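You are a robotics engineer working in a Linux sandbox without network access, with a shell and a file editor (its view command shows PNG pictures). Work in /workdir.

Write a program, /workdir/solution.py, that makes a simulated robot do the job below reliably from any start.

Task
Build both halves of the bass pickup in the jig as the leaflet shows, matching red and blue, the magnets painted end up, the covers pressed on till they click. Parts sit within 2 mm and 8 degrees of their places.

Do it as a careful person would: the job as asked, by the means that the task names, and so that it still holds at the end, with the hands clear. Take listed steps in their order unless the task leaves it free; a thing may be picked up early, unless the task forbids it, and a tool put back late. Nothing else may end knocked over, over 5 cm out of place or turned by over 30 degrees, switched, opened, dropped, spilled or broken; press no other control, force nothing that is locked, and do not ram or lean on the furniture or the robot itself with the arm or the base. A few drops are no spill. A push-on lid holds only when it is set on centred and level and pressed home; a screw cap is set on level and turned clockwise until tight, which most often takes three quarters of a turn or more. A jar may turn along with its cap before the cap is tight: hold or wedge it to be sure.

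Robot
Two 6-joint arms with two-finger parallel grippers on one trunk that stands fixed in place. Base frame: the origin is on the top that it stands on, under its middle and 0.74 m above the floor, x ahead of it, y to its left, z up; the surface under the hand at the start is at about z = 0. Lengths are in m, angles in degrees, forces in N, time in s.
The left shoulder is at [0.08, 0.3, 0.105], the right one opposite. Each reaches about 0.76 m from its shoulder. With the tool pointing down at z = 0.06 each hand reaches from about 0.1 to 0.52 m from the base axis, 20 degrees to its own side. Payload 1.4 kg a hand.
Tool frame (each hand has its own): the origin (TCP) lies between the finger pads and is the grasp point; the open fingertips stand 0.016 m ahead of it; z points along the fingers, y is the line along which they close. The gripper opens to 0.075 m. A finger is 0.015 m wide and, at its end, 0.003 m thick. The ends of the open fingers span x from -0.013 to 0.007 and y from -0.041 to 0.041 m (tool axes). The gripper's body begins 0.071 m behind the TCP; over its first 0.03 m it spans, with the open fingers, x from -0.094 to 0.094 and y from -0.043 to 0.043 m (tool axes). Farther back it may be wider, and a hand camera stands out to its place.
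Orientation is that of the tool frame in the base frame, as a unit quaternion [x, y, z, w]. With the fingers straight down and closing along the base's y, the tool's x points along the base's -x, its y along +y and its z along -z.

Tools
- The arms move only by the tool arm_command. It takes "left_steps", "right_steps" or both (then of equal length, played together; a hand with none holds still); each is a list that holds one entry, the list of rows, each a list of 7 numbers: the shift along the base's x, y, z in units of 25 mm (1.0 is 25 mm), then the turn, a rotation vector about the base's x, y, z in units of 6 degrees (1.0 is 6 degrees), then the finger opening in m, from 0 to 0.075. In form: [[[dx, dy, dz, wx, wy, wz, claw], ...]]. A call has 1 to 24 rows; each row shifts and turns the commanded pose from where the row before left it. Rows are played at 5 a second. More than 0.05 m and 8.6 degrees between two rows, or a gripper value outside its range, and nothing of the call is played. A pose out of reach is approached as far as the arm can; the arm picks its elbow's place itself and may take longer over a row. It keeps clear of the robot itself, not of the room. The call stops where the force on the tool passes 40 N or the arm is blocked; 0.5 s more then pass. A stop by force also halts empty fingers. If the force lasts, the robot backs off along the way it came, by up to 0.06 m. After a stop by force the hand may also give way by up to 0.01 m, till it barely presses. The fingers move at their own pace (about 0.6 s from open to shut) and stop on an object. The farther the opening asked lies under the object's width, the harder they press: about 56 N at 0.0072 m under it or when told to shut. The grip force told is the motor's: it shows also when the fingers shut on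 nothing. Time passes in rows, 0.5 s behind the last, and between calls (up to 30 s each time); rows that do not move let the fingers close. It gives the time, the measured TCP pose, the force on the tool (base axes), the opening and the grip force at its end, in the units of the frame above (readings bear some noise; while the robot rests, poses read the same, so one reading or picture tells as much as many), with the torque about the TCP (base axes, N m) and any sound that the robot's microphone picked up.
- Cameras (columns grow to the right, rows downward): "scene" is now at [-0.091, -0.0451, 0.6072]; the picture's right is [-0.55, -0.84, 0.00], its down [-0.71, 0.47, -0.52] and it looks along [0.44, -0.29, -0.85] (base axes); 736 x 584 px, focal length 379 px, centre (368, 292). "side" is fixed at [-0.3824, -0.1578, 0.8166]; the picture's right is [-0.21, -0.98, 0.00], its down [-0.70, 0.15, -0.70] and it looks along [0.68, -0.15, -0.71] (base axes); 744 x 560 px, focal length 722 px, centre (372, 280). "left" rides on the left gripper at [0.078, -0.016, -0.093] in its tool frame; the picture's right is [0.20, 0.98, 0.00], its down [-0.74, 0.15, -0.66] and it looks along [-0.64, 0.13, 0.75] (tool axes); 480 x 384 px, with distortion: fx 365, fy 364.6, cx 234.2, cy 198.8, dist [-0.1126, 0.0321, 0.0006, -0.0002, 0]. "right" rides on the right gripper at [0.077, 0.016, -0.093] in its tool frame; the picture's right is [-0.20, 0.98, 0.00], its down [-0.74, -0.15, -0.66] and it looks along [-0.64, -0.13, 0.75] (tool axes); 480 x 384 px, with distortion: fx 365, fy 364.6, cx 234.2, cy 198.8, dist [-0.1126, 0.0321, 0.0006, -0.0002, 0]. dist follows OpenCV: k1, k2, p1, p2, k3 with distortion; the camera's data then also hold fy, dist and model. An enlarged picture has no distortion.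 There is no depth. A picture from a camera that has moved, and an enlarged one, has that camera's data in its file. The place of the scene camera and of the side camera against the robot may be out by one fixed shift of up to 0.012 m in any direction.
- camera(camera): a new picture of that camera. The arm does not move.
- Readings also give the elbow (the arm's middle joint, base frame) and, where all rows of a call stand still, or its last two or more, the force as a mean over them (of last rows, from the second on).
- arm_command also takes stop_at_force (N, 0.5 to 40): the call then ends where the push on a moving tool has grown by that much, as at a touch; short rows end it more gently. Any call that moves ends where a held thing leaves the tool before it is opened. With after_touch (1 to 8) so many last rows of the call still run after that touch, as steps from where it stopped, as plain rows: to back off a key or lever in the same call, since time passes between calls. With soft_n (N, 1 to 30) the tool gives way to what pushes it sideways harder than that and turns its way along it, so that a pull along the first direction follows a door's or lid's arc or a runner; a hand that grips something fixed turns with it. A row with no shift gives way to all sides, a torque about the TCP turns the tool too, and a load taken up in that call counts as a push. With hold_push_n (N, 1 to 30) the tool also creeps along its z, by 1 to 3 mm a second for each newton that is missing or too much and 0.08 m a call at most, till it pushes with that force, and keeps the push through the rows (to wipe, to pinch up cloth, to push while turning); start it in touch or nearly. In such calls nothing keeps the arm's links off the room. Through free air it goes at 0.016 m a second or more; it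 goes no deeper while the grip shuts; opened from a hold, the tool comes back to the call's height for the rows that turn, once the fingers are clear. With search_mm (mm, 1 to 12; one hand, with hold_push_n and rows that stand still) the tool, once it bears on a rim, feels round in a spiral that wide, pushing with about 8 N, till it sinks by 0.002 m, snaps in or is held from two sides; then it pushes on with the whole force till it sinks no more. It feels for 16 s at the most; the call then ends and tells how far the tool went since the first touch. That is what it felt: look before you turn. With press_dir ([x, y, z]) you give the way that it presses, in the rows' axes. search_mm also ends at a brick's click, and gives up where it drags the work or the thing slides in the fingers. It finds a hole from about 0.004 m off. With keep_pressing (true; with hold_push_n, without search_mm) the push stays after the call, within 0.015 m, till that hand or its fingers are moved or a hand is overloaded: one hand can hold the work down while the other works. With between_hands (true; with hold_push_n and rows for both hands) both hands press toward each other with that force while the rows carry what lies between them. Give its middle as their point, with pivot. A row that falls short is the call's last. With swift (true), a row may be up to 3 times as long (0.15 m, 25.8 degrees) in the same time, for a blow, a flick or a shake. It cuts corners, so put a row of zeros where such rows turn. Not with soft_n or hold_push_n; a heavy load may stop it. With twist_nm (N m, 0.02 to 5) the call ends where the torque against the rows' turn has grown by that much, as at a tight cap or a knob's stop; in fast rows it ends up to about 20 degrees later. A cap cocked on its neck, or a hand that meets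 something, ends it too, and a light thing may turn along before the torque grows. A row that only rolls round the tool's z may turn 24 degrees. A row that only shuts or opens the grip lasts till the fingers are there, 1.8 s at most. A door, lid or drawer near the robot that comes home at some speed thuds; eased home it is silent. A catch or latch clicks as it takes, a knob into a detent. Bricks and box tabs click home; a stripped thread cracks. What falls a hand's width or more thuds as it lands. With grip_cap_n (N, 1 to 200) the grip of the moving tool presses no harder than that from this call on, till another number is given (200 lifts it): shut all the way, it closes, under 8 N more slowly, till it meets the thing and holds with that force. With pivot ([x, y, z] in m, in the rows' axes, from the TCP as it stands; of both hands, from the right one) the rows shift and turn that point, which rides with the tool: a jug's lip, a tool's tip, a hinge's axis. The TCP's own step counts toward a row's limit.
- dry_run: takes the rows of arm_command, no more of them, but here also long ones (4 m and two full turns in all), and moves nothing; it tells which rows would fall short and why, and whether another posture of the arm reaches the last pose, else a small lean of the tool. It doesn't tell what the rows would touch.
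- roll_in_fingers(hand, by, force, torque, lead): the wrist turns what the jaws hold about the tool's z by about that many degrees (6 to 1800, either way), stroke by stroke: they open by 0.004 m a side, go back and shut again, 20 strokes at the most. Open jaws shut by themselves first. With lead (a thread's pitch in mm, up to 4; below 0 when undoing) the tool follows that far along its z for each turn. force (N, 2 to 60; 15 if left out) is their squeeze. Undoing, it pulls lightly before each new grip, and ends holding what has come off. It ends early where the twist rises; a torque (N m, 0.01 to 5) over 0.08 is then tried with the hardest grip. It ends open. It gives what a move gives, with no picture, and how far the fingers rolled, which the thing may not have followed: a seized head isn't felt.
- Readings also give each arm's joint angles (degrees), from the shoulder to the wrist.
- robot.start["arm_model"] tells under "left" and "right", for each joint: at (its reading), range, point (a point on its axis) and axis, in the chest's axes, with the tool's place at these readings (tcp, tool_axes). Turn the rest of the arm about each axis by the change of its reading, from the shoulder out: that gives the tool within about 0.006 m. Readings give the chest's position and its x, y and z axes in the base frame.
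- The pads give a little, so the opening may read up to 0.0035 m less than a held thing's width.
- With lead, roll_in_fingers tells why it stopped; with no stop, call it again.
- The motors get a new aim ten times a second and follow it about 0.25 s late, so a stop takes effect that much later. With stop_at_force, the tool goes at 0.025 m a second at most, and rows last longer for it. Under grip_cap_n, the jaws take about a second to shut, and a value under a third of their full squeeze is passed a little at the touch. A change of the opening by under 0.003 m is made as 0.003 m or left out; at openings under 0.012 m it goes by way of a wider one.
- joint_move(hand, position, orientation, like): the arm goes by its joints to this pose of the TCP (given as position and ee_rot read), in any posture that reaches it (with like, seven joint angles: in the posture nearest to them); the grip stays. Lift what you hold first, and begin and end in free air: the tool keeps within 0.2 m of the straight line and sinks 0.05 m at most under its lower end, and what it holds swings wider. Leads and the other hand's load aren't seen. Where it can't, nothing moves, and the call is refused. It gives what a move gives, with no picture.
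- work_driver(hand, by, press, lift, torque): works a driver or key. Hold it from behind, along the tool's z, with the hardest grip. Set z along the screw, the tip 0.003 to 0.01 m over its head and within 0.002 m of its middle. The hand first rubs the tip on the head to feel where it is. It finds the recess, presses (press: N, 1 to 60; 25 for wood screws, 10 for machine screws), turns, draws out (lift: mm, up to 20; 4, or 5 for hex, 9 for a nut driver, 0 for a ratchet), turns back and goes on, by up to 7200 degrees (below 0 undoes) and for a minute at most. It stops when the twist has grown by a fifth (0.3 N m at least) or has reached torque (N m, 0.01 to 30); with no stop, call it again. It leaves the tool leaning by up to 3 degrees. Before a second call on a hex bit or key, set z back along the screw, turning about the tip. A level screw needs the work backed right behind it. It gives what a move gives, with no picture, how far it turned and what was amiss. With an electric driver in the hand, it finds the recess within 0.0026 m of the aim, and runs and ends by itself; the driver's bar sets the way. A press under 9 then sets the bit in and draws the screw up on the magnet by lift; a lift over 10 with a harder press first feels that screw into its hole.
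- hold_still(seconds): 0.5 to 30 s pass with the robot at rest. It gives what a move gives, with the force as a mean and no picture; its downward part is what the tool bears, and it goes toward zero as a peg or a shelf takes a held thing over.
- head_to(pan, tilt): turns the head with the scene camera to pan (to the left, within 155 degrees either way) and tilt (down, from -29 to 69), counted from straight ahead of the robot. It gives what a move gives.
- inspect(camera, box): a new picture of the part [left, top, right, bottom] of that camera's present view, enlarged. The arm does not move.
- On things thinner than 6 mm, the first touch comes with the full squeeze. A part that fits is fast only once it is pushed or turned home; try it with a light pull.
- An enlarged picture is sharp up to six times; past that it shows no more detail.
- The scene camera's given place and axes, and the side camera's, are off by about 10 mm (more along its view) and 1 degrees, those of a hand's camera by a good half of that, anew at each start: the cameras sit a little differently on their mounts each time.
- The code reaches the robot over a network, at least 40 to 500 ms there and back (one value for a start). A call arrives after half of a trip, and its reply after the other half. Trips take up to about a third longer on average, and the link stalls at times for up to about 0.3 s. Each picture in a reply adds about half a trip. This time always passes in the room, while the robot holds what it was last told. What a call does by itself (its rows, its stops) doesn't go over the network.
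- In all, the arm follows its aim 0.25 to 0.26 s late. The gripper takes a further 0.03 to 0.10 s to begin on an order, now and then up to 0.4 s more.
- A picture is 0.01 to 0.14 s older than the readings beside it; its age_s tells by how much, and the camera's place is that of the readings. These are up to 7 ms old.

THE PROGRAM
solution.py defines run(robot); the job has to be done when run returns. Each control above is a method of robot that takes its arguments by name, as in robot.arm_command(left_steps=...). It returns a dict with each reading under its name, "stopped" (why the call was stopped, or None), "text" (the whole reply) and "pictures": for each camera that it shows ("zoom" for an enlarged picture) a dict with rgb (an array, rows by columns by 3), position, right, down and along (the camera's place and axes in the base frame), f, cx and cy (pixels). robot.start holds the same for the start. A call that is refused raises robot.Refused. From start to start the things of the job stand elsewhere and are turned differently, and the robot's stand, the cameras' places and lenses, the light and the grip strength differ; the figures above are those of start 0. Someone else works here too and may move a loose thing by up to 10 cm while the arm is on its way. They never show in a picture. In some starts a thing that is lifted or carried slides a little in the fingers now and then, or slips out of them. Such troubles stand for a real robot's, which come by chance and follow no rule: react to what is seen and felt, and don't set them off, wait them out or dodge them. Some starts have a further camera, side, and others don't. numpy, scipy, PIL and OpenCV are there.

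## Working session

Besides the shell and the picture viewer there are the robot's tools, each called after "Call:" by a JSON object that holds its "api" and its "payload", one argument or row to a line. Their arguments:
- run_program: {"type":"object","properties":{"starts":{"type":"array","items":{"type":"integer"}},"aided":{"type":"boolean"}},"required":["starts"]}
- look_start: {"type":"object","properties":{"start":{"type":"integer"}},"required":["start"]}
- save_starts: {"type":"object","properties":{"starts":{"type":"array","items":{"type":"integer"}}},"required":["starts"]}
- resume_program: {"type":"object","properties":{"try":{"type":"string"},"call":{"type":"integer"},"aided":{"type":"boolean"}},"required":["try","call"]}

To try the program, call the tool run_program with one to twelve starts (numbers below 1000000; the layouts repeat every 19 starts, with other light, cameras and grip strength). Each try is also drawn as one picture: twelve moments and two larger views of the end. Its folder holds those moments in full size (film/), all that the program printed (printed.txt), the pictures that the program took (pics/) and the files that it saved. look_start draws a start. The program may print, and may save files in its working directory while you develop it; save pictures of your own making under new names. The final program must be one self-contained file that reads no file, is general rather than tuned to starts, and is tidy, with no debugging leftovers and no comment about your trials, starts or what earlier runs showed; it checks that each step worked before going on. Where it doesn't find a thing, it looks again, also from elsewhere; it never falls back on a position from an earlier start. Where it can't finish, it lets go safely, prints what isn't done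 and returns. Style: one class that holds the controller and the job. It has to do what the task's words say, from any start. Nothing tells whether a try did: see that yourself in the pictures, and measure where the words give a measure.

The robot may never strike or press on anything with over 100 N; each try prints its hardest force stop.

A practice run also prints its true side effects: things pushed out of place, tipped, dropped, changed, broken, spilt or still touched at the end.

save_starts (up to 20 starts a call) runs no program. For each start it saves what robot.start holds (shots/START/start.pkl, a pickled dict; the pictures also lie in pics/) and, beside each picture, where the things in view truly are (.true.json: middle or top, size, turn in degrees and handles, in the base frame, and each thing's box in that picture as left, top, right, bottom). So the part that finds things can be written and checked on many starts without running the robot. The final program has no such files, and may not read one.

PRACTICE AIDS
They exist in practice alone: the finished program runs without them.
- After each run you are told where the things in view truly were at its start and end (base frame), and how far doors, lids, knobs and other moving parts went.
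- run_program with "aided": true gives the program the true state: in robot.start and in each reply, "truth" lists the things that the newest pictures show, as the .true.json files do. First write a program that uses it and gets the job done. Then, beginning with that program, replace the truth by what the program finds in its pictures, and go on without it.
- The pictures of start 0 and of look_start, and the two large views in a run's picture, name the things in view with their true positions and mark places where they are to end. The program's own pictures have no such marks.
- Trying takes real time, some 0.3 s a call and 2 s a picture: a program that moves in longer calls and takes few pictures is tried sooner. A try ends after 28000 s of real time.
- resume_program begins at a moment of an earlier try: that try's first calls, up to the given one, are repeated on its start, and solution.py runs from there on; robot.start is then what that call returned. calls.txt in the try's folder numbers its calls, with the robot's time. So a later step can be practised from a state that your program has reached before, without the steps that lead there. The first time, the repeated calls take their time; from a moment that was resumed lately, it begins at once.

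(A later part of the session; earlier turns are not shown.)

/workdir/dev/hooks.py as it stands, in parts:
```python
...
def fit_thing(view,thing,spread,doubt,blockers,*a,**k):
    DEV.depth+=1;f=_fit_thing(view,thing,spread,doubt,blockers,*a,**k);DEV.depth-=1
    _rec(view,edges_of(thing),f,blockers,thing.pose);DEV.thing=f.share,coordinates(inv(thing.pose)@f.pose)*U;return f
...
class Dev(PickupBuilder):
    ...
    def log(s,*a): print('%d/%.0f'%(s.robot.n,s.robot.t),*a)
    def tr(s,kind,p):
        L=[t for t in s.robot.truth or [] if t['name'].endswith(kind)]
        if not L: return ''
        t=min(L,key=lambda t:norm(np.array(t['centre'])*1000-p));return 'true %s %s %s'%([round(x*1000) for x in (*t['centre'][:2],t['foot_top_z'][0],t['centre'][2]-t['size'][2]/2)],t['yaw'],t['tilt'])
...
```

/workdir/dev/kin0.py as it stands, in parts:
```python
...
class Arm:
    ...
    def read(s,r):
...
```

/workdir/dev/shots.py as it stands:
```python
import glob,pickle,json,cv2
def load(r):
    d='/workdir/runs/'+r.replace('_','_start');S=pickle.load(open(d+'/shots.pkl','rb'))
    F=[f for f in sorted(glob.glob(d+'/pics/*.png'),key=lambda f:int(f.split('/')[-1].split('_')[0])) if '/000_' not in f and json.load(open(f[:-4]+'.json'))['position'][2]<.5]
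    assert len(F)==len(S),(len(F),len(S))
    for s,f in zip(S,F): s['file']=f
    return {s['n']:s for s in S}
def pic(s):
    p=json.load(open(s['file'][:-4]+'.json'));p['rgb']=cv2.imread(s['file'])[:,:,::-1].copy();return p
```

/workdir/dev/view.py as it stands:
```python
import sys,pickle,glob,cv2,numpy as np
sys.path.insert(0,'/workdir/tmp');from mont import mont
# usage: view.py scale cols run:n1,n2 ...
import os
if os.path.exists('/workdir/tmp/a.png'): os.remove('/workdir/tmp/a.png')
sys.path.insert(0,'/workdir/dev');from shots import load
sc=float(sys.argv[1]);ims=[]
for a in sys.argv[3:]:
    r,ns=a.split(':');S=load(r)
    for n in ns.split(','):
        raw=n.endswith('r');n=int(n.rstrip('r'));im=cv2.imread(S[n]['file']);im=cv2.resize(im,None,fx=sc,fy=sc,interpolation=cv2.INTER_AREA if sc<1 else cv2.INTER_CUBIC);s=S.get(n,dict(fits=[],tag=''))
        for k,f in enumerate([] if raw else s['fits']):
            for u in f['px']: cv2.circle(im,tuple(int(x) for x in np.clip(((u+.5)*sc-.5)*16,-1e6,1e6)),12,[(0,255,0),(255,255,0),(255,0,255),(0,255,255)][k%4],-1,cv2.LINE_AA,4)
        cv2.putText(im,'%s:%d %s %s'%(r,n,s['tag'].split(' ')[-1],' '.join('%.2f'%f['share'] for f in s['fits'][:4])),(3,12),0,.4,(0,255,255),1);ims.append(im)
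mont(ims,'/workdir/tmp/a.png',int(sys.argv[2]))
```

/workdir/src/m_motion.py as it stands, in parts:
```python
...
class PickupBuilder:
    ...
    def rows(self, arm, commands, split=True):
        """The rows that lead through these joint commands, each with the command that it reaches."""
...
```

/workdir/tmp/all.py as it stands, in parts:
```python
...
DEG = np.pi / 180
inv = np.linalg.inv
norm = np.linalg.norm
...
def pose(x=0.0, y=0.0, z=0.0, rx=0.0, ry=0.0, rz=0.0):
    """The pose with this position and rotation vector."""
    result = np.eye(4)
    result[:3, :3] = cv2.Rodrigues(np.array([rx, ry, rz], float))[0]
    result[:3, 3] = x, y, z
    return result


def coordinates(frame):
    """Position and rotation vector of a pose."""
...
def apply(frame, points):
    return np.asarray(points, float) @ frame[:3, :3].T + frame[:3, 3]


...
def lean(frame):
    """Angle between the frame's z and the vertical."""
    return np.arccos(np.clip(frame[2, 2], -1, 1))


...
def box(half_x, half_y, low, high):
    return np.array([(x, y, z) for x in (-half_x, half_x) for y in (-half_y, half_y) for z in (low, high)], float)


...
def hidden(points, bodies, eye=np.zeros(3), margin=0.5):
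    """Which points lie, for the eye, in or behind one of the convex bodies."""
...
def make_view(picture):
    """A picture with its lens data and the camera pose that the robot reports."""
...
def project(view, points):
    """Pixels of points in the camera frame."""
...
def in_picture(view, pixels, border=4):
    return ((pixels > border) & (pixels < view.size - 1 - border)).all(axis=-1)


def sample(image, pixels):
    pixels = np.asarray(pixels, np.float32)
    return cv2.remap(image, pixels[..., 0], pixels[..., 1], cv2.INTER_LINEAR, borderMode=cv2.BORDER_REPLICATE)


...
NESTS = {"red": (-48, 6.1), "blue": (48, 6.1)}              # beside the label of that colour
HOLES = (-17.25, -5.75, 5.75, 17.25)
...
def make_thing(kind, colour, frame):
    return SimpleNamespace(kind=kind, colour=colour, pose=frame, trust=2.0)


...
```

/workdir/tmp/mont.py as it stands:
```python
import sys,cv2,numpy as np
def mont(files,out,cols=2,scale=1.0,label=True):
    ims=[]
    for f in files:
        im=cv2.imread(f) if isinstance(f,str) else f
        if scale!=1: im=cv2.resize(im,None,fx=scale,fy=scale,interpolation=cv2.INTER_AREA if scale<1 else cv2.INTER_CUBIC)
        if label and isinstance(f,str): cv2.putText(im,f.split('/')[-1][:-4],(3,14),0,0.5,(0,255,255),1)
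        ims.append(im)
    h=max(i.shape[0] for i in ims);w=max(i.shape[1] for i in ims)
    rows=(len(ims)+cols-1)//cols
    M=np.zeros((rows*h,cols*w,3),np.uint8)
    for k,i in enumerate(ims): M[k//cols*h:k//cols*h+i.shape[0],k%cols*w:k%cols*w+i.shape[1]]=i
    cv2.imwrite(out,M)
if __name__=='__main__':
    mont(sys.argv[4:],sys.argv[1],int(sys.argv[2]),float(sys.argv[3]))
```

```bash
cd /workdir && grep -v '^ *$' runs/015_start81/printed.txt | awk -F/ '($1>=46 && $1<=64)||($1>=221&&$1<=242)' | cut -c1-170; echo; grep -v '^ *$' runs/015_start76/printed.txt | grep -v '       n' | grep -v '  m ' | cut -c1-160 | tail -75
```

```text
46/64    m 0.92 0.87 [-0.9  0.1  3.8  0.6  0.4  0.2] F [ 1.6 -0.2 -0.1] true [363, 170, 21, 22] 45.0 2
47/66       n [0.0, -0.14, 0.21, 0.0] [0.03, 0.0, 0.03, -0.0] [1.21, 1.42, 1.02, 0.64] [-1.51, -1.43, -1.02, -0.91]
48/67       n [0.0, -0.11, 0.2, 0.0] [-0.04, -0.26, 0.06, 0.04] [1.21, 1.42, 1.07, 0.64] [-1.51, -1.38, -1.02, -0.91]
49/68       n [0.0, 0.11, 0.13, 0.0] [0.01, 0.3, 0.14, -0.11] [1.21, 1.35, 1.06, 0.64] [-1.51, -1.38, -1.02, -0.91]
50/70       n [0.0, -0.2, -0.1, 0.0] [0.0, -0.33, -0.16, -0.01] [1.21, 1.35, 1.06, 0.64] [-1.51, -1.33, -1.0, -0.91]
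51/71       n [0.0, 0.14, 0.0, 0.0] [-0.05, 0.27, 0.1, 0.02] [1.21, 1.31, 1.06, 0.64] [-1.51, -1.33, -1.0, -0.91]
52/71    m 0.93 0.84 [-0.7  0.3  3.9  0.8  0.3  0.2] F [ 1.1  0.1 -0.6] true [363, 171, 21, 22] 45.0 2
53/73       n [0.0, -0.17, 0.12, 0.0] [0.07, -0.34, -0.02, 0.08] [1.21, 1.31, 1.24, 0.64] [-1.51, -1.27, -1.0, -0.91]
54/74       n [0.0, 0.18, 0.16, -0.27] [-0.07, 0.18, 0.22, -0.1] [1.21, 1.31, 1.22, 0.64] [-1.51, -1.27, -1.0, -0.98]
55/76       n [0.0, 0.0, 0.11, 0.0] [-0.07, -0.19, 0.1, 0.01] [1.21, 1.31, 1.22, 0.64] [-1.51, -1.27, -1.0, -0.98]
56/77       n [0.0, 0.09, 0.08, 0.0] [-0.02, 0.01, 0.01, -0.02] [1.21, 1.43, 1.34, 0.64] [-1.51, -1.27, -1.0, -0.98]
57/78       n [0.0, 0.0, -0.13, 0.0] [0.01, 0.04, -0.06, -0.01] [1.21, 1.43, 1.34, 0.64] [-1.51, -1.27, -1.03, -0.98]
58/78    m 0.92 0.74 [ 0.6  0.1  3.5  0.7 -0.2  0.1] F [ 0.5 -0.5  0.1] true [364, 171, 21, 21] 45.0 1
59/80       n [0.0, 0.0, -0.19, 0.0] [0.0, -0.0, -0.04, -0.01] [1.21, 1.43, 1.34, 0.64] [-1.51, -1.27, -1.21, -0.98]
60/82       n [0.0, 0.0, -0.23, 0.0] [0.01, 0.06, -0.45, -0.0] [1.21, 1.43, 1.34, 0.64] [-1.51, -1.27, -1.13, -0.98]
61/83       n [0.0, 0.0, 0.31, 0.0] [0.04, 0.01, 0.59, 0.01] [1.21, 1.43, 1.24, 0.64] [-1.51, -1.27, -1.13, -0.98]
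62/84       n [0.0, 0.0, -0.39, 0.0] [-0.04, 0.01, -0.48, -0.01] [1.21, 1.43, 1.24, 0.64] [-1.51, -1.27, -1.1, -0.98]
63/86       n [0.0, 0.0, 0.17, 0.0] [0.01, 0.0, 0.24, 0.0] [1.21, 1.43, 1.21, 0.64] [-1.51, -1.27, -1.1, -0.98]
64/86    m 0.91 0.84 [-0.3  0.1  3.8  0.7  0.   0.1] F [ 1.9 -0.2 -0.2] true [363, 171, 21, 22] 45.0 1
221/310    m 0.87 0.93 [ 0.9 -0.9 17.3 -0.2 -0.3 -0. ] F [ 1.5 -0.8  0.1] true [373, 183, 40, 40] 153.0 1
222/312       n [0.0, -0.35, 0.19, 0.0] [0.0, -0.16, 0.1, 0.0] [1.66, 1.24, 1.18, 0.7] [-2.09, -1.6, -0.96, -0.81]
223/313       n [0.0, -0.19, 0.09, 0.0] [-0.01, 0.02, 0.12, 0.0] [1.66, 1.24, 1.17, 0.7] [-2.09, -1.83, -0.96, -0.81]
224/314       n [0.0, -0.22, 0.0, 0.0] [-0.06, -0.35, 0.01, -0.04] [1.66, 1.24, 1.17, 0.7] [-2.09, -1.79, -0.96, -0.81]
225/316       n [0.0, 0.12, 0.0, 0.0] [0.02, 0.58, 0.1, -0.07] [1.66, 1.08, 1.17, 0.7] [-2.09, -1.79, -0.96, -0.81]
226/317       n [0.0, -0.47, 0.0, 0.0] [-0.04, -0.31, -0.07, 0.06] [1.66, 1.08, 1.17, 0.7] [-2.09, -1.79, -0.96, -0.81]
228/317    m 0.87 0.95 [ 0.2 -0.8 17.5 -0.1  0.2  0. ] F [2.  1.1 0.6] true [373, 184, 40, 40] 152.0 1
229/319       n [0.0, -0.27, 0.0, 0.0] [0.02, -0.12, -0.01, 0.01] [1.66, 1.08, 1.17, 0.7] [-2.09, -1.79, -0.96, -0.81]
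230/321       n [0.0, -0.07, 0.11, 0.0] [0.02, 0.01, 0.2, 0.02] [1.66, 1.08, 1.14, 0.7] [-2.09, -1.85, -0.96, -0.81]
231/322       n [0.0, -0.08, 0.0, 0.0] [-0.05, -0.25, 0.01, -0.04] [1.66, 1.08, 1.14, 0.7] [-2.09, -1.79, -0.96, -0.81]
232/323       n [0.0, 0.11, 0.13, 0.0] [-0.0, 0.45, 0.06, -0.03] [1.66, 0.96, 1.17, 0.7] [-2.09, -1.79, -0.96, -0.81]
233/325       n [0.0, -0.36, -0.09, 0.0] [-0.01, -0.56, 0.02, 0.02] [1.66, 0.96, 1.17, 0.7] [-2.09, -1.72, -1.11, -0.81]
235/325    m 0.94 0.94 [-1.   0.9 17.6  0.4  0.6 -0. ] F [ 2.2 -0.5  0.1] true [375, 183, 40, 40] 152.0 1
236/327       n [0.0, 0.14, -0.14, 0.0] [-0.01, 0.27, -0.36, -0.06] [1.66, 0.91, 1.17, 0.7] [-2.09, -1.72, -1.03, -0.81]
237/328       n [0.0, -0.15, -0.09, 0.0] [-0.02, -0.1, -0.16, 0.08] [1.66, 0.91, 1.17, 0.7] [-2.09, -1.74, -1.01, -0.81]
238/330       n [0.0, -0.12, 0.29, 0.0] [-0.01, -0.55, 0.21, 0.0] [1.66, 0.91, 1.19, 0.7] [-2.09, -1.59, -1.01, -0.81]
239/331       n [0.0, 0.44, -0.09, 0.0] [-0.0, 0.57, -0.15, -0.07] [1.66, 0.86, 1.19, 0.7] [-2.09, -1.59, -0.98, -0.81]
240/332       n [0.0, -0.1, 0.14, 0.0] [-0.04, -0.09, 0.04, 0.08] [1.66, 0.86, 1.33, 0.7] [-2.09, -1.59, -0.98, -0.81]
242/332    m 0.84 0.95 [ 0.7  0.6 17.6  0.4  0.4 -0. ] F [ 1.8 -0.5  0.3] true [374, 182, 40, 40] 152.0 1

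134/178   reloc 1.00 [-0.5  1.5  0.2 -1.3 -0.  -0. ] z -0.3 true [463, -119, 0, 0] -75.0 0
146/194   hold 0.99 [ 0.1  0.3 -2.1 -2.  -0.2 -0.4] gap 23.7
162/212   CHECK 0.98 0.96 [ 1.1  0.3 -1.8 -0.1 -0.7  0.6] [-0.1  0.7  0.   0.   0.   0.5] true [392, -198, 21, 21] -45.0 0
162/212 INSTALL magnet red
164/218  hover magnet [231.2 -88.2   0. ] right direct tilt 0 open 30 cost 0 q [ 44.   7. 107.  65.  90.  44.]
165/218   reloc 0.91 [-0.1  4.6  0.6  1.1  0.4 -0. ] z 0.6 true [231, -85, 0, -1] 158.0 0
168/222   reloc 0.90 [-1.7  0.4  0.1  1.3  0.5 -0. ] z 0.7 true [231, -85, 0, -1] 158.0 0
177/236   hold 0.64 [-0.6  0.2 -0.2 -0.2  1.4  0. ] gap 6.7
210/266   CHECK 0.80 0.73 [ 0.4 -0.1  0.   0.2 -0.2 -0. ] [ 0.4 -0.1  0.   0.   0.  -0. ] true [311, -120, 21, 20] 115.0 0
210/266 INSTALL magnet red
212/272  hover magnet [ 192.  -157.6    0. ] right direct tilt 0 open 30 cost 0 q [ 39. -10. 123.  66.  90.  39.]
213/272   reloc 0.89 [-0.7  5.  -0.1  1.   0.5  0. ] z -0.1 true [192, -154, 0, -1] -77.0 0
216/276   reloc 0.89 [-0.9 -0.4  0.2  1.2  0.7  0. ] z 0.1 true [192, -154, 0, -1] -77.0 0
223/286   hold 0.76 [ 1.3  0.5 -0.2 -1.1  0.8  0. ] gap 6.7
250/309   CHECK 0.71 0.67 [-0.1  0.   0.8  1.1 -0.7  0. ] [-0.1  0.   0.   0.   0.  -0. ] true [319, -128, 21, 20] -120.0 0
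250/309 INSTALL magnet red
252/315  hover magnet [161.4 -38.5   0. ] right direct tilt 0 open 30 cost 0 q [ 61.   7. 108.  65.  89.  60.]
253/315   reloc 0.86 [-0.4  6.8  1.4  1.4  0.6  0. ] z 1.4 true [162, -35, 0, -1] 161.0 0
256/319   reloc 0.88 [-1.  -1.   0.6  1.6  0.8  0. ] z 2.1 true [162, -35, 0, -1] 161.0 0
263/329   hold 0.58 [ 1.1  0.5 -1.7 -0.3  1.4  0. ] gap 6.7
299/363   CHECK 0.68 0.65 [-0.   0.   0.8  1.2 -0.7  0. ] [-0.  0.  0.  0.  0. -0.] true [328, -137, 21, 20] 118.0 0
299/363 INSTALL magnet red
301/370  hover magnet [100.4 -77.    6. ] right direct tilt 0 open 30 cost 0 q [ 68.  -9. 122.  67.  90.  83.]
302/370   reloc 0.86 [-1.7  8.6  3.4  1.2  0.5 -0. ] z 9.4 true [101, -73, 6, 6] -45.0 0
305/374   reloc 0.85 [-0.9 -0.4  0.1  1.3  0.3  0. ] z 9.5 true [101, -73, 6, 6] -45.0 0
313/386   hold 0.68 [ 0.1  0.5 -0.7 -0.7  1.3  0. ] gap 6.7
367/432   CHECK 0.61 0.55 [ 0.2 -0.3  0.9  1.3 -0.6 -0. ] [ 0.2 -0.3  0.   0.   0.  -0. ] true [336, -145, 21, 20] -91.0 0
367/432 INSTALL magnet blue
369/438  hover magnet [ 349.4 -294.9    0. ] right direct tilt 0 open 30 cost 0 q [ 1. 14. 99. 67. 90.  1.]
370/438   reloc 0.92 [-2.8 -1.6 -0.5  0.1  0.1  0. ] z -0.5 true [348, -292, 0, -1] -130.0 0
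373/443   reloc 0.92 [ 0.1 -0.2  0.1  0.1  0.4  0. ] z -0.4 true [348, -292, 0, -1] -130.0 0
380/453   hold 0.62 [ 1.   0.3 -0.4 -0.3  0.7 -0. ] gap 6.7
435/503   CHECK 0.44 0.44 [-1.1  0.   1.1 -0.5 -0.7 -0. ] None true [379, -186, 21, 20] -177.0 0
Setback: the magnet is not in its place
439/508 SEARCH
451/514  found _hol(111,-89,0|1.6) _hol(480,-350,0|1.3) _cov(568,-179,0|1.7) _cov(297,-4,0|1.8) bmag(482,-277,0|1.8) bmag(565,-420,0|1.7) bmag(621,-275,0|1.7)
454/534  hover magnet [ 481.8 -276.9    0. ] right direct tilt 0 open 30 cost 0 q [  9.  36.  68.  76.  90. -81.]
455/534   reloc 0.86 [-0.5 -4.5 -1.1 -0.9 -0.2 -0. ] z -1.1 true [481, -275, 0, -1] -99.0 0
458/539   reloc 0.93 [-0.4  0.8  0.4 -1.3 -0.  -0. ] z -0.7 true [481, -275, 0, -1] -99.0 0
466/551   hold 0.77 [ 0.4  0.2 -0.6 -0.1  1.6  0. ] gap 6.7
Setback: the magnet would not go in
562/636   hold 0.77 [-0.1 -0.1  0.1  0.1 -0.1 -0. ] gap 6.7
565/642   hold 0.76 [-0.1 -0.   0.2 -0.2  0.2  0. ] gap 6.7
572/655  put down [ 361.9 -339.9    0. ]
572/655 SEARCH
584/660  found _hol(111,-89,0|1.6) _hol(480,-350,0|1.3) _cov(568,-179,0|1.7) _cov(297,-5,0|1.8) bmag(622,-275,0|1.7) bmag(366,-337,0|1.7) bmag(565,-419,0|1.7)
586/679  hover magnet [ 365.9 -337.     0. ] right direct tilt 0 open 30 cost 0 q [-6. 18. 94. 68. 90. -6.]
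587/679   reloc 0.92 [-3.1 -2.2 -0.6 -0.1  0.2  0. ] z -0.6 true [365, -334, 0, -1] 160.0 0
590/684   reloc 0.93 [-0.8 -0.4 -0.  -0.1  0.5  0. ] z -0.6 true [365, -334, 0, -1] 160.0 0
597/694   hold 0.68 [ 0.3  0.2 -0.1 -0.6  1.2  0. ] gap 6.7
Setback: the magnet would not go in
674/760   hold 0.60 [ 0.6  0.1 -0.9  0.4  0.3 -0. ] gap 6.7
677/765   hold 0.74 [-0.5 -0.   0.6 -0.9 -0.5  0. ] gap 6.7
683/777  put down [ 360.1 -339.7    0. ]
683/777 SEARCH
695/782  found _hol(111,-89,0|1.6) _hol(480,-350,0|1.3) _cov(568,-179,0|1.7) _cov(297,-5,0|1.8) bmag(364,-337,0|1.8) bmag(622,-276,0|1.7) bmag(565,-419,0|1.7)
697/800  hover magnet [ 364.1 -337.3    0. ] right direct tilt 0 open 30 cost 0 q [-6. 18. 94. 68. 90. -6.]
698/800   reloc 0.92 [-3.3 -3.3 -0.7 -0.1  0.2  0. ] z -0.7 true [363, -334, 0, -1] 154.0 0
701/804   reloc 0.93 [-0.7  0.3  0.1 -0.1  0.4  0. ] z -0.5 true [363, -334, 0, -1] 154.0 0
713/821   hold 0.65 [-2.   0.1 -0.1 -0.5  1.2  0. ] gap 6.7
Setback: the magnet would not go in
Traceback (most recent call last):
  File "solution.py", line 1478, in run
    try: getattr(e,'work',e.build)()
         ~~~~~~~~~~~~~~~~~~~~~~~~~^^
  File "solution.py", line 1383, in build
    self.install("magnet", half, half, coils[half], pose(x))
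    ~~~~~~~~~~~~^^^^^^^^^^^^^^^^^^^^^^^^^^^^^^^^^^^^^^^^^^^^
  File "solution.py", line 1475, in install
    s.log('INSTALL',kind,half);return super().install(kind,colour,half,*a)
                                      ~~~~~~~~~~~~~~~^^^^^^^^^^^^^^^^^^^^^
  File "solution.py", line 1372, in install
    raise Failure("too many setbacks")
<run_path>.Failure: too many setbacks
795/893 END built 8 real 1661 cpu 128
```

```bash
cd /workdir && python3 dev/view.py 0.6 3 015_81:247,248,251,273,274,330 && python3 -c "
import cv2;print(cv2.imread('tmp/a.png').shape)"
```

```text
(460, 864, 3)
```

View /workdir/tmp/a.png

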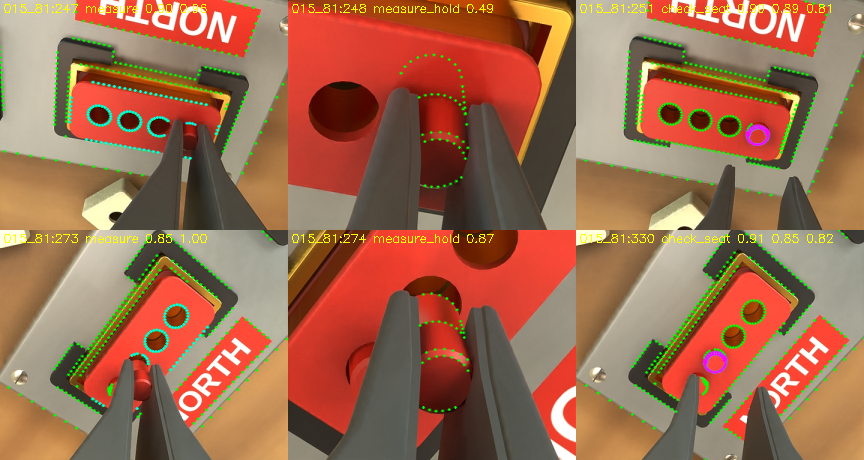

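```bash
cd /workdir && cat > tmp/t1.py <<'E'
exec(open('/workdir/dev/tools.py').read())
from shots import load,pic
for r,lo,hi in (('015_81',204,330),):
  S=load(r)
  for n,s in S.items():
    if lo<=n<=hi:
        T=s['tool'];tr=min([t for t in s['truth'] if 'magnet' in t['name'] and 'holder' not in t['name']],key=lambda t:norm(np.array(t['centre'])*1000+[18,0,0]-T[:3,3]))
        print(n,s['tag'].split()[-1],'tool',T[:3,3].round(1),'fit',(coordinates(s['fits'][0]['pose'])*U).round(1)[:3],'in tool',apply(inv(T),s['fits'][0]['pose'][:3,3]).round(1) if 'hold' in s['tag'] else '%.1f'%(lean(s['fits'][0]['pose'])/DEG),tr['centre'],tr['foot_top_z'])
E
python3 tmp/t1.py; sed -n 252,272p runs/015_start81/calls.txt | cut -c1-150; python3 dev/view.py 0.8 3 015_76:435,435r,367r 015_81:258,271,271r
```

```text
204 relocate tool [481.7 222.2  81.9] fit [483.7 219.1  -2.3] in tool 0.6 [0.463, 0.221, 0.009] [0.0, 0.019]
205 pick tool [481.7 222.2  81.9] fit [454.1 301.3  -0.9] in tool 0.8 [0.463, 0.221, 0.009] [0.0, 0.019]
207 relocate tool [485.1 218.4  40.6] fit [483.4 218.4  -2.3] in tool 0.7 [0.463, 0.221, 0.009] [0.0, 0.019]
217 measure tool [393.4 182.3  79.4] fit [342.6 140.7  -0.4] in tool 0.5 [0.374, 0.185, 0.063] [0.053, 0.072]
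218 measure_hold tool [393.4 182.3  79.4] fit [392.5 183.2  50.6] in tool [ 1.1 -0.1 28.8] [0.374, 0.185, 0.063] [0.053, 0.072]
220 measure tool [391.8 181.6  66. ] fit [342.9 141.   -0.7] in tool 0.7 [0.373, 0.183, 0.05] [0.04, 0.059]
221 measure_hold tool [391.8 181.6  66. ] fit [391.1 182.7  37.5] in tool [ 1.2 -0.1 28.5] [0.373, 0.183, 0.05] [0.04, 0.059]
227 measure tool [392.2 181.4  66.1] fit [342.7 140.7  -0.7] in tool 0.7 [0.373, 0.184, 0.05] [0.04, 0.059]
228 measure_hold tool [392.2 181.4  66.1] fit [391.5 182.6  37.7] in tool [ 1.3 -0.1 28.4] [0.373, 0.184, 0.05] [0.04, 0.059]
234 measure tool [394.1 180.6  66. ] fit [342.6 140.4  -0.6] in tool 0.8 [0.375, 0.183, 0.05] [0.04, 0.059]
235 measure_hold tool [394.1 180.6  66. ] fit [393.5 182.   38. ] in tool [ 1.5 -0.2 28.1] [0.375, 0.183, 0.05] [0.04, 0.059]
241 measure tool [393.2 180.4  66.2] fit [343.  140.9  -0.4] in tool 0.7 [0.374, 0.182, 0.05] [0.04, 0.059]
242 measure_hold tool [393.2 180.4  66.2] fit [392.5 181.7  38.1] in tool [ 1.5 -0.2 28.1] [0.374, 0.182, 0.05] [0.04, 0.059]
244 measure tool [392.2 179.8  60.4] fit [342.5 140.   -0.1] in tool 0.7 [0.373, 0.183, 0.043] [0.034, 0.052]
245 measure_hold tool [392.2 179.8  60.4] fit [391.3 181.3  32.3] in tool [ 1.2 -0.  28.1] [0.373, 0.183, 0.043] [0.034, 0.052]
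247 measure tool [393.  180.2  50. ] fit [342.6 140.4  -0.7] in tool 0.4 [0.374, 0.183, 0.033] [0.024, 0.043]
248 measure_hold tool [393.  180.2  50. ] fit [391.8 181.7  21.5] in tool [ 1.1 -0.2 28.5] [0.374, 0.183, 0.033] [0.024, 0.043]
251 check_seat tool [394.4 178.5  81.9] fit [342.5 140.5  -0.9] in tool 0.4 [0.374, 0.183, 0.03] [0.021, 0.04]
254 relocate tool [273.1  53.4  81.1] fit [274.6  58.2   1.6] in tool 0.2 [0.255, 0.059, 0.009] [0.0, 0.019]
255 pick tool [273.1  53.4  81.1] fit [ 74.8 -46.5   0.9] in tool 0.7 [0.255, 0.059, 0.009] [0.0, 0.019]
258 relocate tool [273.   55.5  44.8] fit [273.1  57.1   1.9] in tool 0.1 [0.255, 0.059, 0.009] [0.0, 0.019]
270 measure tool [383.5 177.4  61.1] fit [343.6 139.6  -2.4] in tool 0.3 [0.364, 0.176, 0.052] [0.042, 0.061]
271 measure_hold tool [383.5 177.4  61.1] fit [381.3 175.8  35.7] in tool [-2.9  0.4 25.3] [0.364, 0.176, 0.052] [0.042, 0.061]
273 measure tool [386.6 173.3  62.9] fit [343.9 138.7  -2.1] in tool 0.5 [0.367, 0.173, 0.053] [0.043, 0.062]
274 measure_hold tool [386.6 173.3  62.9] fit [385.4 172.   37.3] in tool [-3.   0.4 25.5] [0.367, 0.173, 0.053] [0.043, 0.062]
280 measure tool [386.5 173.5  61.6] fit [343.2 138.7  -2.2] in tool 0.5 [0.368, 0.174, 0.052] [0.042, 0.061]
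281 measure_hold tool [386.5 173.5  61.6] fit [385.3 172.4  35.8] in tool [-3.1  0.5 25.6] [0.368, 0.174, 0.052] [0.042, 0.061]
287 measure tool [386.4 172.7  61.7] fit [343.7 138.6  -2.4] in tool 0.6 [0.367, 0.173, 0.052] [0.042, 0.061]
288 measure_hold tool [386.4 172.7  61.7] fit [385.2 171.6  36. ] in tool [-3.1  0.5 25.6] [0.367, 0.173, 0.052] [0.042, 0.061]
294 measure tool [384.5 173.5  61.7] fit [343.3 139.   -2.3] in tool 0.6 [0.365, 0.173, 0.052] [0.042, 0.061]
295 measure_hold tool [384.5 173.5  61.7] fit [383.1 172.4  36. ] in tool [-3.1  0.5 25.6] [0.365, 0.173, 0.052] [0.042, 0.061]
297 measure tool [383.8 174.5  54.7] fit [344.  139.9  -1.9] in tool 0.6 [0.364, 0.174, 0.044] [0.035, 0.054]
298 measure_hold tool [383.8 174.5  54.7] fit [381.8 173.5  29. ] in tool [-3.1  0.5 25.6] [0.364, 0.174, 0.044] [0.035, 0.054]
300 measure tool [384.3 173.3  54.3] fit [343.6 139.6  -2.2] in tool 0.6 [0.365, 0.172, 0.044] [0.035, 0.054]
301 measure_hold tool [384.3 173.3  54.3] fit [382.7 172.   28.5] in tool [-3.1  0.5 25.7] [0.365, 0.172, 0.044] [0.035, 0.054]
303 measure tool [384.2 174.   61.7] fit [343.7 138.8  -2.2] in tool 0.5 [0.365, 0.174, 0.052] [0.042, 0.061]
304 measure_hold tool [384.2 174.   61.7] fit [382.7 172.8  36. ] in tool [-3.1  0.5 25.6] [0.365, 0.174, 0.052] [0.042, 0.061]
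310 measure tool [386.6 174.2  62.7] fit [344.3 139.7  -2.3] in tool 0.5 [0.367, 0.173, 0.053] [0.043, 0.062]
311 measure_hold tool [386.6 174.2  62.7] fit [385.3 173.   36.9] in tool [-3.1  0.5 25.7] [0.367, 0.173, 0.053] [0.043, 0.062]
317 measure tool [386.8 174.3  62.6] fit [343.7 138.5  -2.2] in tool 0.5 [0.367, 0.175, 0.053] [0.043, 0.062]
318 measure_hold tool [386.8 174.3  62.6] fit [385.7 173.2  36.8] in tool [-3.1  0.5 25.7] [0.367, 0.175, 0.053] [0.043, 0.062]
320 measure tool [386.6 173.3  63.3] fit [343.4 138.8  -2.3] in tool 0.5 [0.367, 0.173, 0.053] [0.044, 0.063]
321 measure_hold tool [386.6 173.3  63.3] fit [385.4 172.1  37.4] in tool [-3.2  0.5 25.7] [0.367, 0.173, 0.053] [0.044, 0.063]
323 measure tool [385.7 175.   54. ] fit [343.9 140.2  -2. ] in tool 0.7 [0.366, 0.174, 0.044] [0.034, 0.053]
324 measure_hold tool [385.7 175.   54. ] fit [383.8 173.9  28.2] in tool [-3.2  0.5 25.7] [0.366, 0.174, 0.044] [0.034, 0.053]
326 measure tool [385.9 174.8  53.2] fit [343.8 139.6  -2.1] in tool 0.6 [0.366, 0.174, 0.043] [0.034, 0.053]
327 measure_hold tool [385.9 174.8  53.2] fit [384.5 173.9  27.2] in tool [-3.5  0.6 25.9] [0.366, 0.174, 0.043] [0.034, 0.053]
330 check_seat tool [385.5 175.6  83.8] fit [343.8 139.9  -2. ] in tool 0.4 [0.366, 0.175, 0.03] [0.021, 0.04]
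252 342.9 s dry_run
253 348.1 s arm_command
254 348.3 s inspect
255 348.7 s camera
256 352.9 s arm_command
257 354.6 s arm_command
258 354.7 s inspect
259 357.2 s arm_command
260 358.9 s arm_command
261 360.5 s arm_command
262 362.2 s arm_command
263 363.9 s arm_command
264 365.6 s arm_command
265 367.4 s arm_command
266 369.9 s arm_command
267 370.1 s dry_run
268 375.0 s arm_command
269 379.9 s arm_command
270 380.1 s inspect
271 380.3 s inspect
272 382.6 s arm_command
```

View /workdir/tmp/a.png

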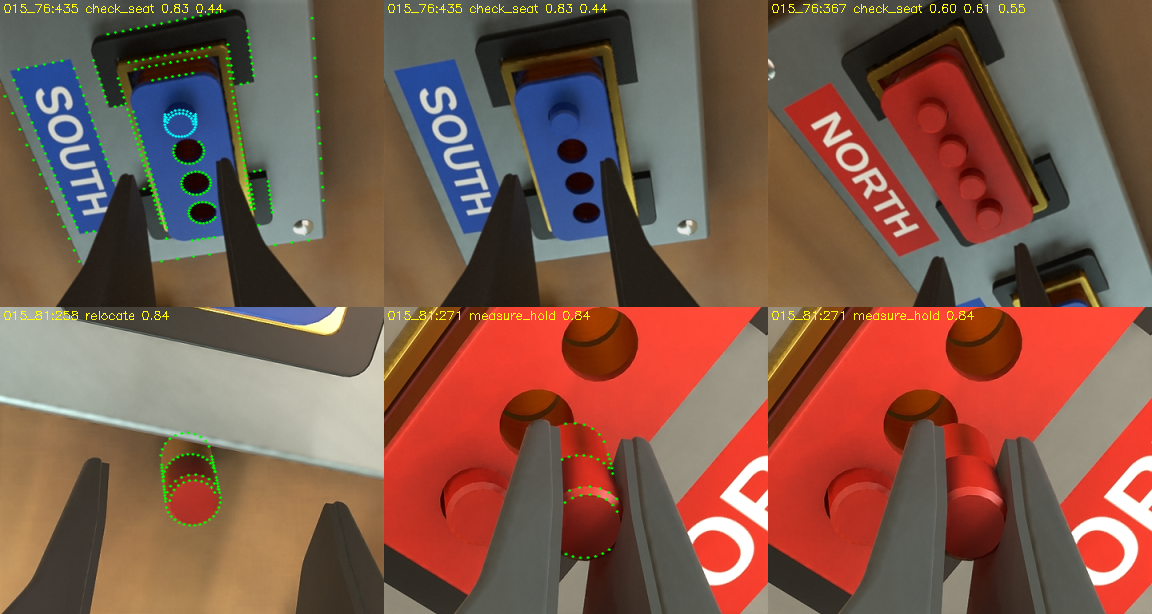

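```bash
cd /workdir && cat > tmp/t1.py <<'E'
exec(open('/workdir/dev/tools.py').read())
from shots import load,pic
def hole_contrast(view, top, blockers):
    eye = view.pose[:3, 3]
    away = top[:3, 3] - eye
    beyond = top[:3, 3] + 2.5 * np.r_[away[:2] / -away[2], 0]
    points = np.vstack([beyond + box(0.8, 0.8, 0, 0)[::2], apply(top, box(2, 9, 0, 0)[::2])])
    colours = np.log(sample(view.rgb, project(view, apply(inv(view.pose), points))[None])[0] + 6)
    h=hidden(points,blockers,eye)
    if h[:4].any() or h[4:].all(): return None
    return norm(colours[:4].mean(0)-colours[4:][~h[4:]],axis=1).min()
for r in ('015_81','015_76'):
  S=load(r);out={}
  for n,s in S.items():
    if s['tag'].split()[-1] in('check_seat','measure') and s['fits']:
        v=make_view(pic(s));v.pose=s['cam'];J=s['fits'][0]['pose']
        for half in NESTS:
            c=[t for t in s['truth'] if t['name']==half+' coil' and abs(t['foot_top_z'][0]-.021)<.001]
            if not c or not in_picture(v,project(v,apply(inv(v.pose)@J,(*NESTS[half],35))),80): continue
            for x in HOLES:
                top=J@pose(*NESTS[half],35)@pose(x);p=np.array(c[0]['centre'])*1000+J[:3,0]*x
                f=any(t['name'].endswith('magnet') and norm(np.array(t['centre'])*1000-p)<5 for t in s['truth'])
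                if not f and s['load']: continue
                d=hole_contrast(v,top,s['fingers'])
                if d is not None: out.setdefault((half,f),[]).append(d)
  for k in out: print(r,k,len(out[k]),np.percentile(out[k],[0,10,50,90,100]))
  # single picture hold
  E=[]
  for n,s in S.items():
    if s['tag'].endswith('measure_hold') and s['load'][0]=='magnet' and n-1 in S and S[n-1]['tag'].endswith('measure'):
        T=s['fits'][0]['pose'];v=make_view(pic(S[n-1]));v.pose=s['cam']
        f=fit_thing(v,make_thing(*s['load'],T@pose(*np.random.randn(3)*.7)),(1.5,1.5,.5,1),1.5,s['fingers'])
        a,b=(apply(inv(v.pose),x[:3,3]) for x in (T,f.pose));E.append(np.r_[b[:2]*a[2]/b[2]-a[:2],b[2]-a[2],f.share,s['fits'][0]['share']])
  print(np.percentile(E,[0,10,50,90,100],axis=0).T)
E
python3 tmp/t1.py
```

```text
015_81 ('red', False) 9 [1.87 1.96 2.23 2.42 2.54]
015_81 ('blue', False) 4 [2.26 2.39 2.89 3.25 3.33]
015_81 ('red', True) 4 [0.05 0.05 0.17 0.46 0.54]
[[-0.92 -0.87 -0.13 -0.01  0.04]
 [-3.36 -3.25  0.    0.05  0.09]
 [-2.25 -1.31  0.21  0.91  1.29]
 [ 0.27  0.53  0.6   0.88  0.9 ]
 [ 0.49  0.84  0.86  0.87  0.94]]
015_76 ('red', False) 10 [2.5  2.57 2.65 3.1  3.25]
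015_76 ('blue', False) 7 [2.2  2.37 2.57 2.65 2.72]
015_76 ('red', True) 72 [0.01 0.02 0.08 0.61 0.79]
015_76 ('blue', True) 61 [0.01 0.28 0.84 0.96 1.24]
[[-2.52 -0.01  0.05  0.15  1.69]
 [-4.62 -0.1   0.02  0.11  2.19]
 [-1.25 -0.84  0.28  0.87  1.45]
 [ 0.26  0.49  0.6   0.72  0.89]
 [ 0.36  0.53  0.62  0.71  0.77]]
```

```bash
cd /workdir && cat > tmp/t1.py <<'E'
exec(open('/workdir/dev/tools.py').read())
from shots import load,pic
for r in ('015_81','015_76'):
  S=load(r);H=None;rows=[]
  def flush():
    if rows: print(r,n,len(rows),np.median(rows,0).round(1))
    rows.clear()
  for n,s in S.items():
    if s['tag'].endswith('relocate'): H=None;flush()
    if s['tag'].endswith('measure_hold') and s['load'][0]=='magnet' and n-1 in S and S[n-1]['tag'].endswith('measure'):
        if H is None: H=inv(s['tool'])@s['fits'][0]['guess']
        if len(rows)>=4: continue
        J=S[n-1]['fits'][0]['pose'];v=make_view(pic(s));v.pose=s['cam']
        tr=max([t for t in s['truth'] if t['name'].endswith('magnet')],key=lambda t:t['centre'][2]);z=(tr['centre'][2]+sum(tr['foot_top_z']))/3*1000-9.5
        if z<36: continue
        row=[tr['tilt'],(inv(J)@s['tool']@H)[2,3]-z]
        for tip in (.1,.5,3):
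            f=fit_thing(v,make_thing(*s['load'],s['tool']@H),(3,3,tip,1),3,s['fingers']);row+=[(inv(J)@f.pose)[2,3]-z,(inv(s['tool'])@f.pose)[1,3],f.share]
        rows.append(row)
  flush()
E
python3 tmp/t1.py
```

```text
015_81 254 4 [ 1.  -0.3 -0.  -0.3  0.8 -0.5 -0.3  0.8 -1.2 -0.3  0.9]
015_81 330 4 [ 2.  -5.2 -5.6  0.7  0.7 -4.8  0.6  0.8 -4.3  0.1  0.8]
015_76 213 4 [ 1.  -0.6  2.   0.6  0.6  1.5  0.5  0.6 -1.7  0.6  0.6]
015_76 253 4 [ 1.  -0.2  0.9  0.5  0.5  0.5  0.4  0.5 -0.7  0.3  0.6]
015_76 302 4 [ 1.  -1.  -1.2  0.6  0.5  1.1  0.5  0.6  0.1  0.4  0.6]
015_76 370 4 [1.  0.4 2.6 0.7 0.6 2.3 0.6 0.6 1.1 0.5 0.6]
015_76 455 4 [1.  0.1 0.8 0.5 0.6 0.8 0.4 0.6 0.7 0.4 0.6]
015_76 587 4 [ 1.  -0.9  0.8  0.4  0.7  0.7  0.4  0.8 -0.2  0.2  0.7]
015_76 698 4 [ 1.  -0.9  0.5  0.4  0.6  0.1  0.3  0.7 -0.8  0.1  0.6]
015_76 795 4 [ 1.5 -2.   0.7  0.4  0.5  0.4  0.4  0.6 -3.1  0.5  0.5]
```

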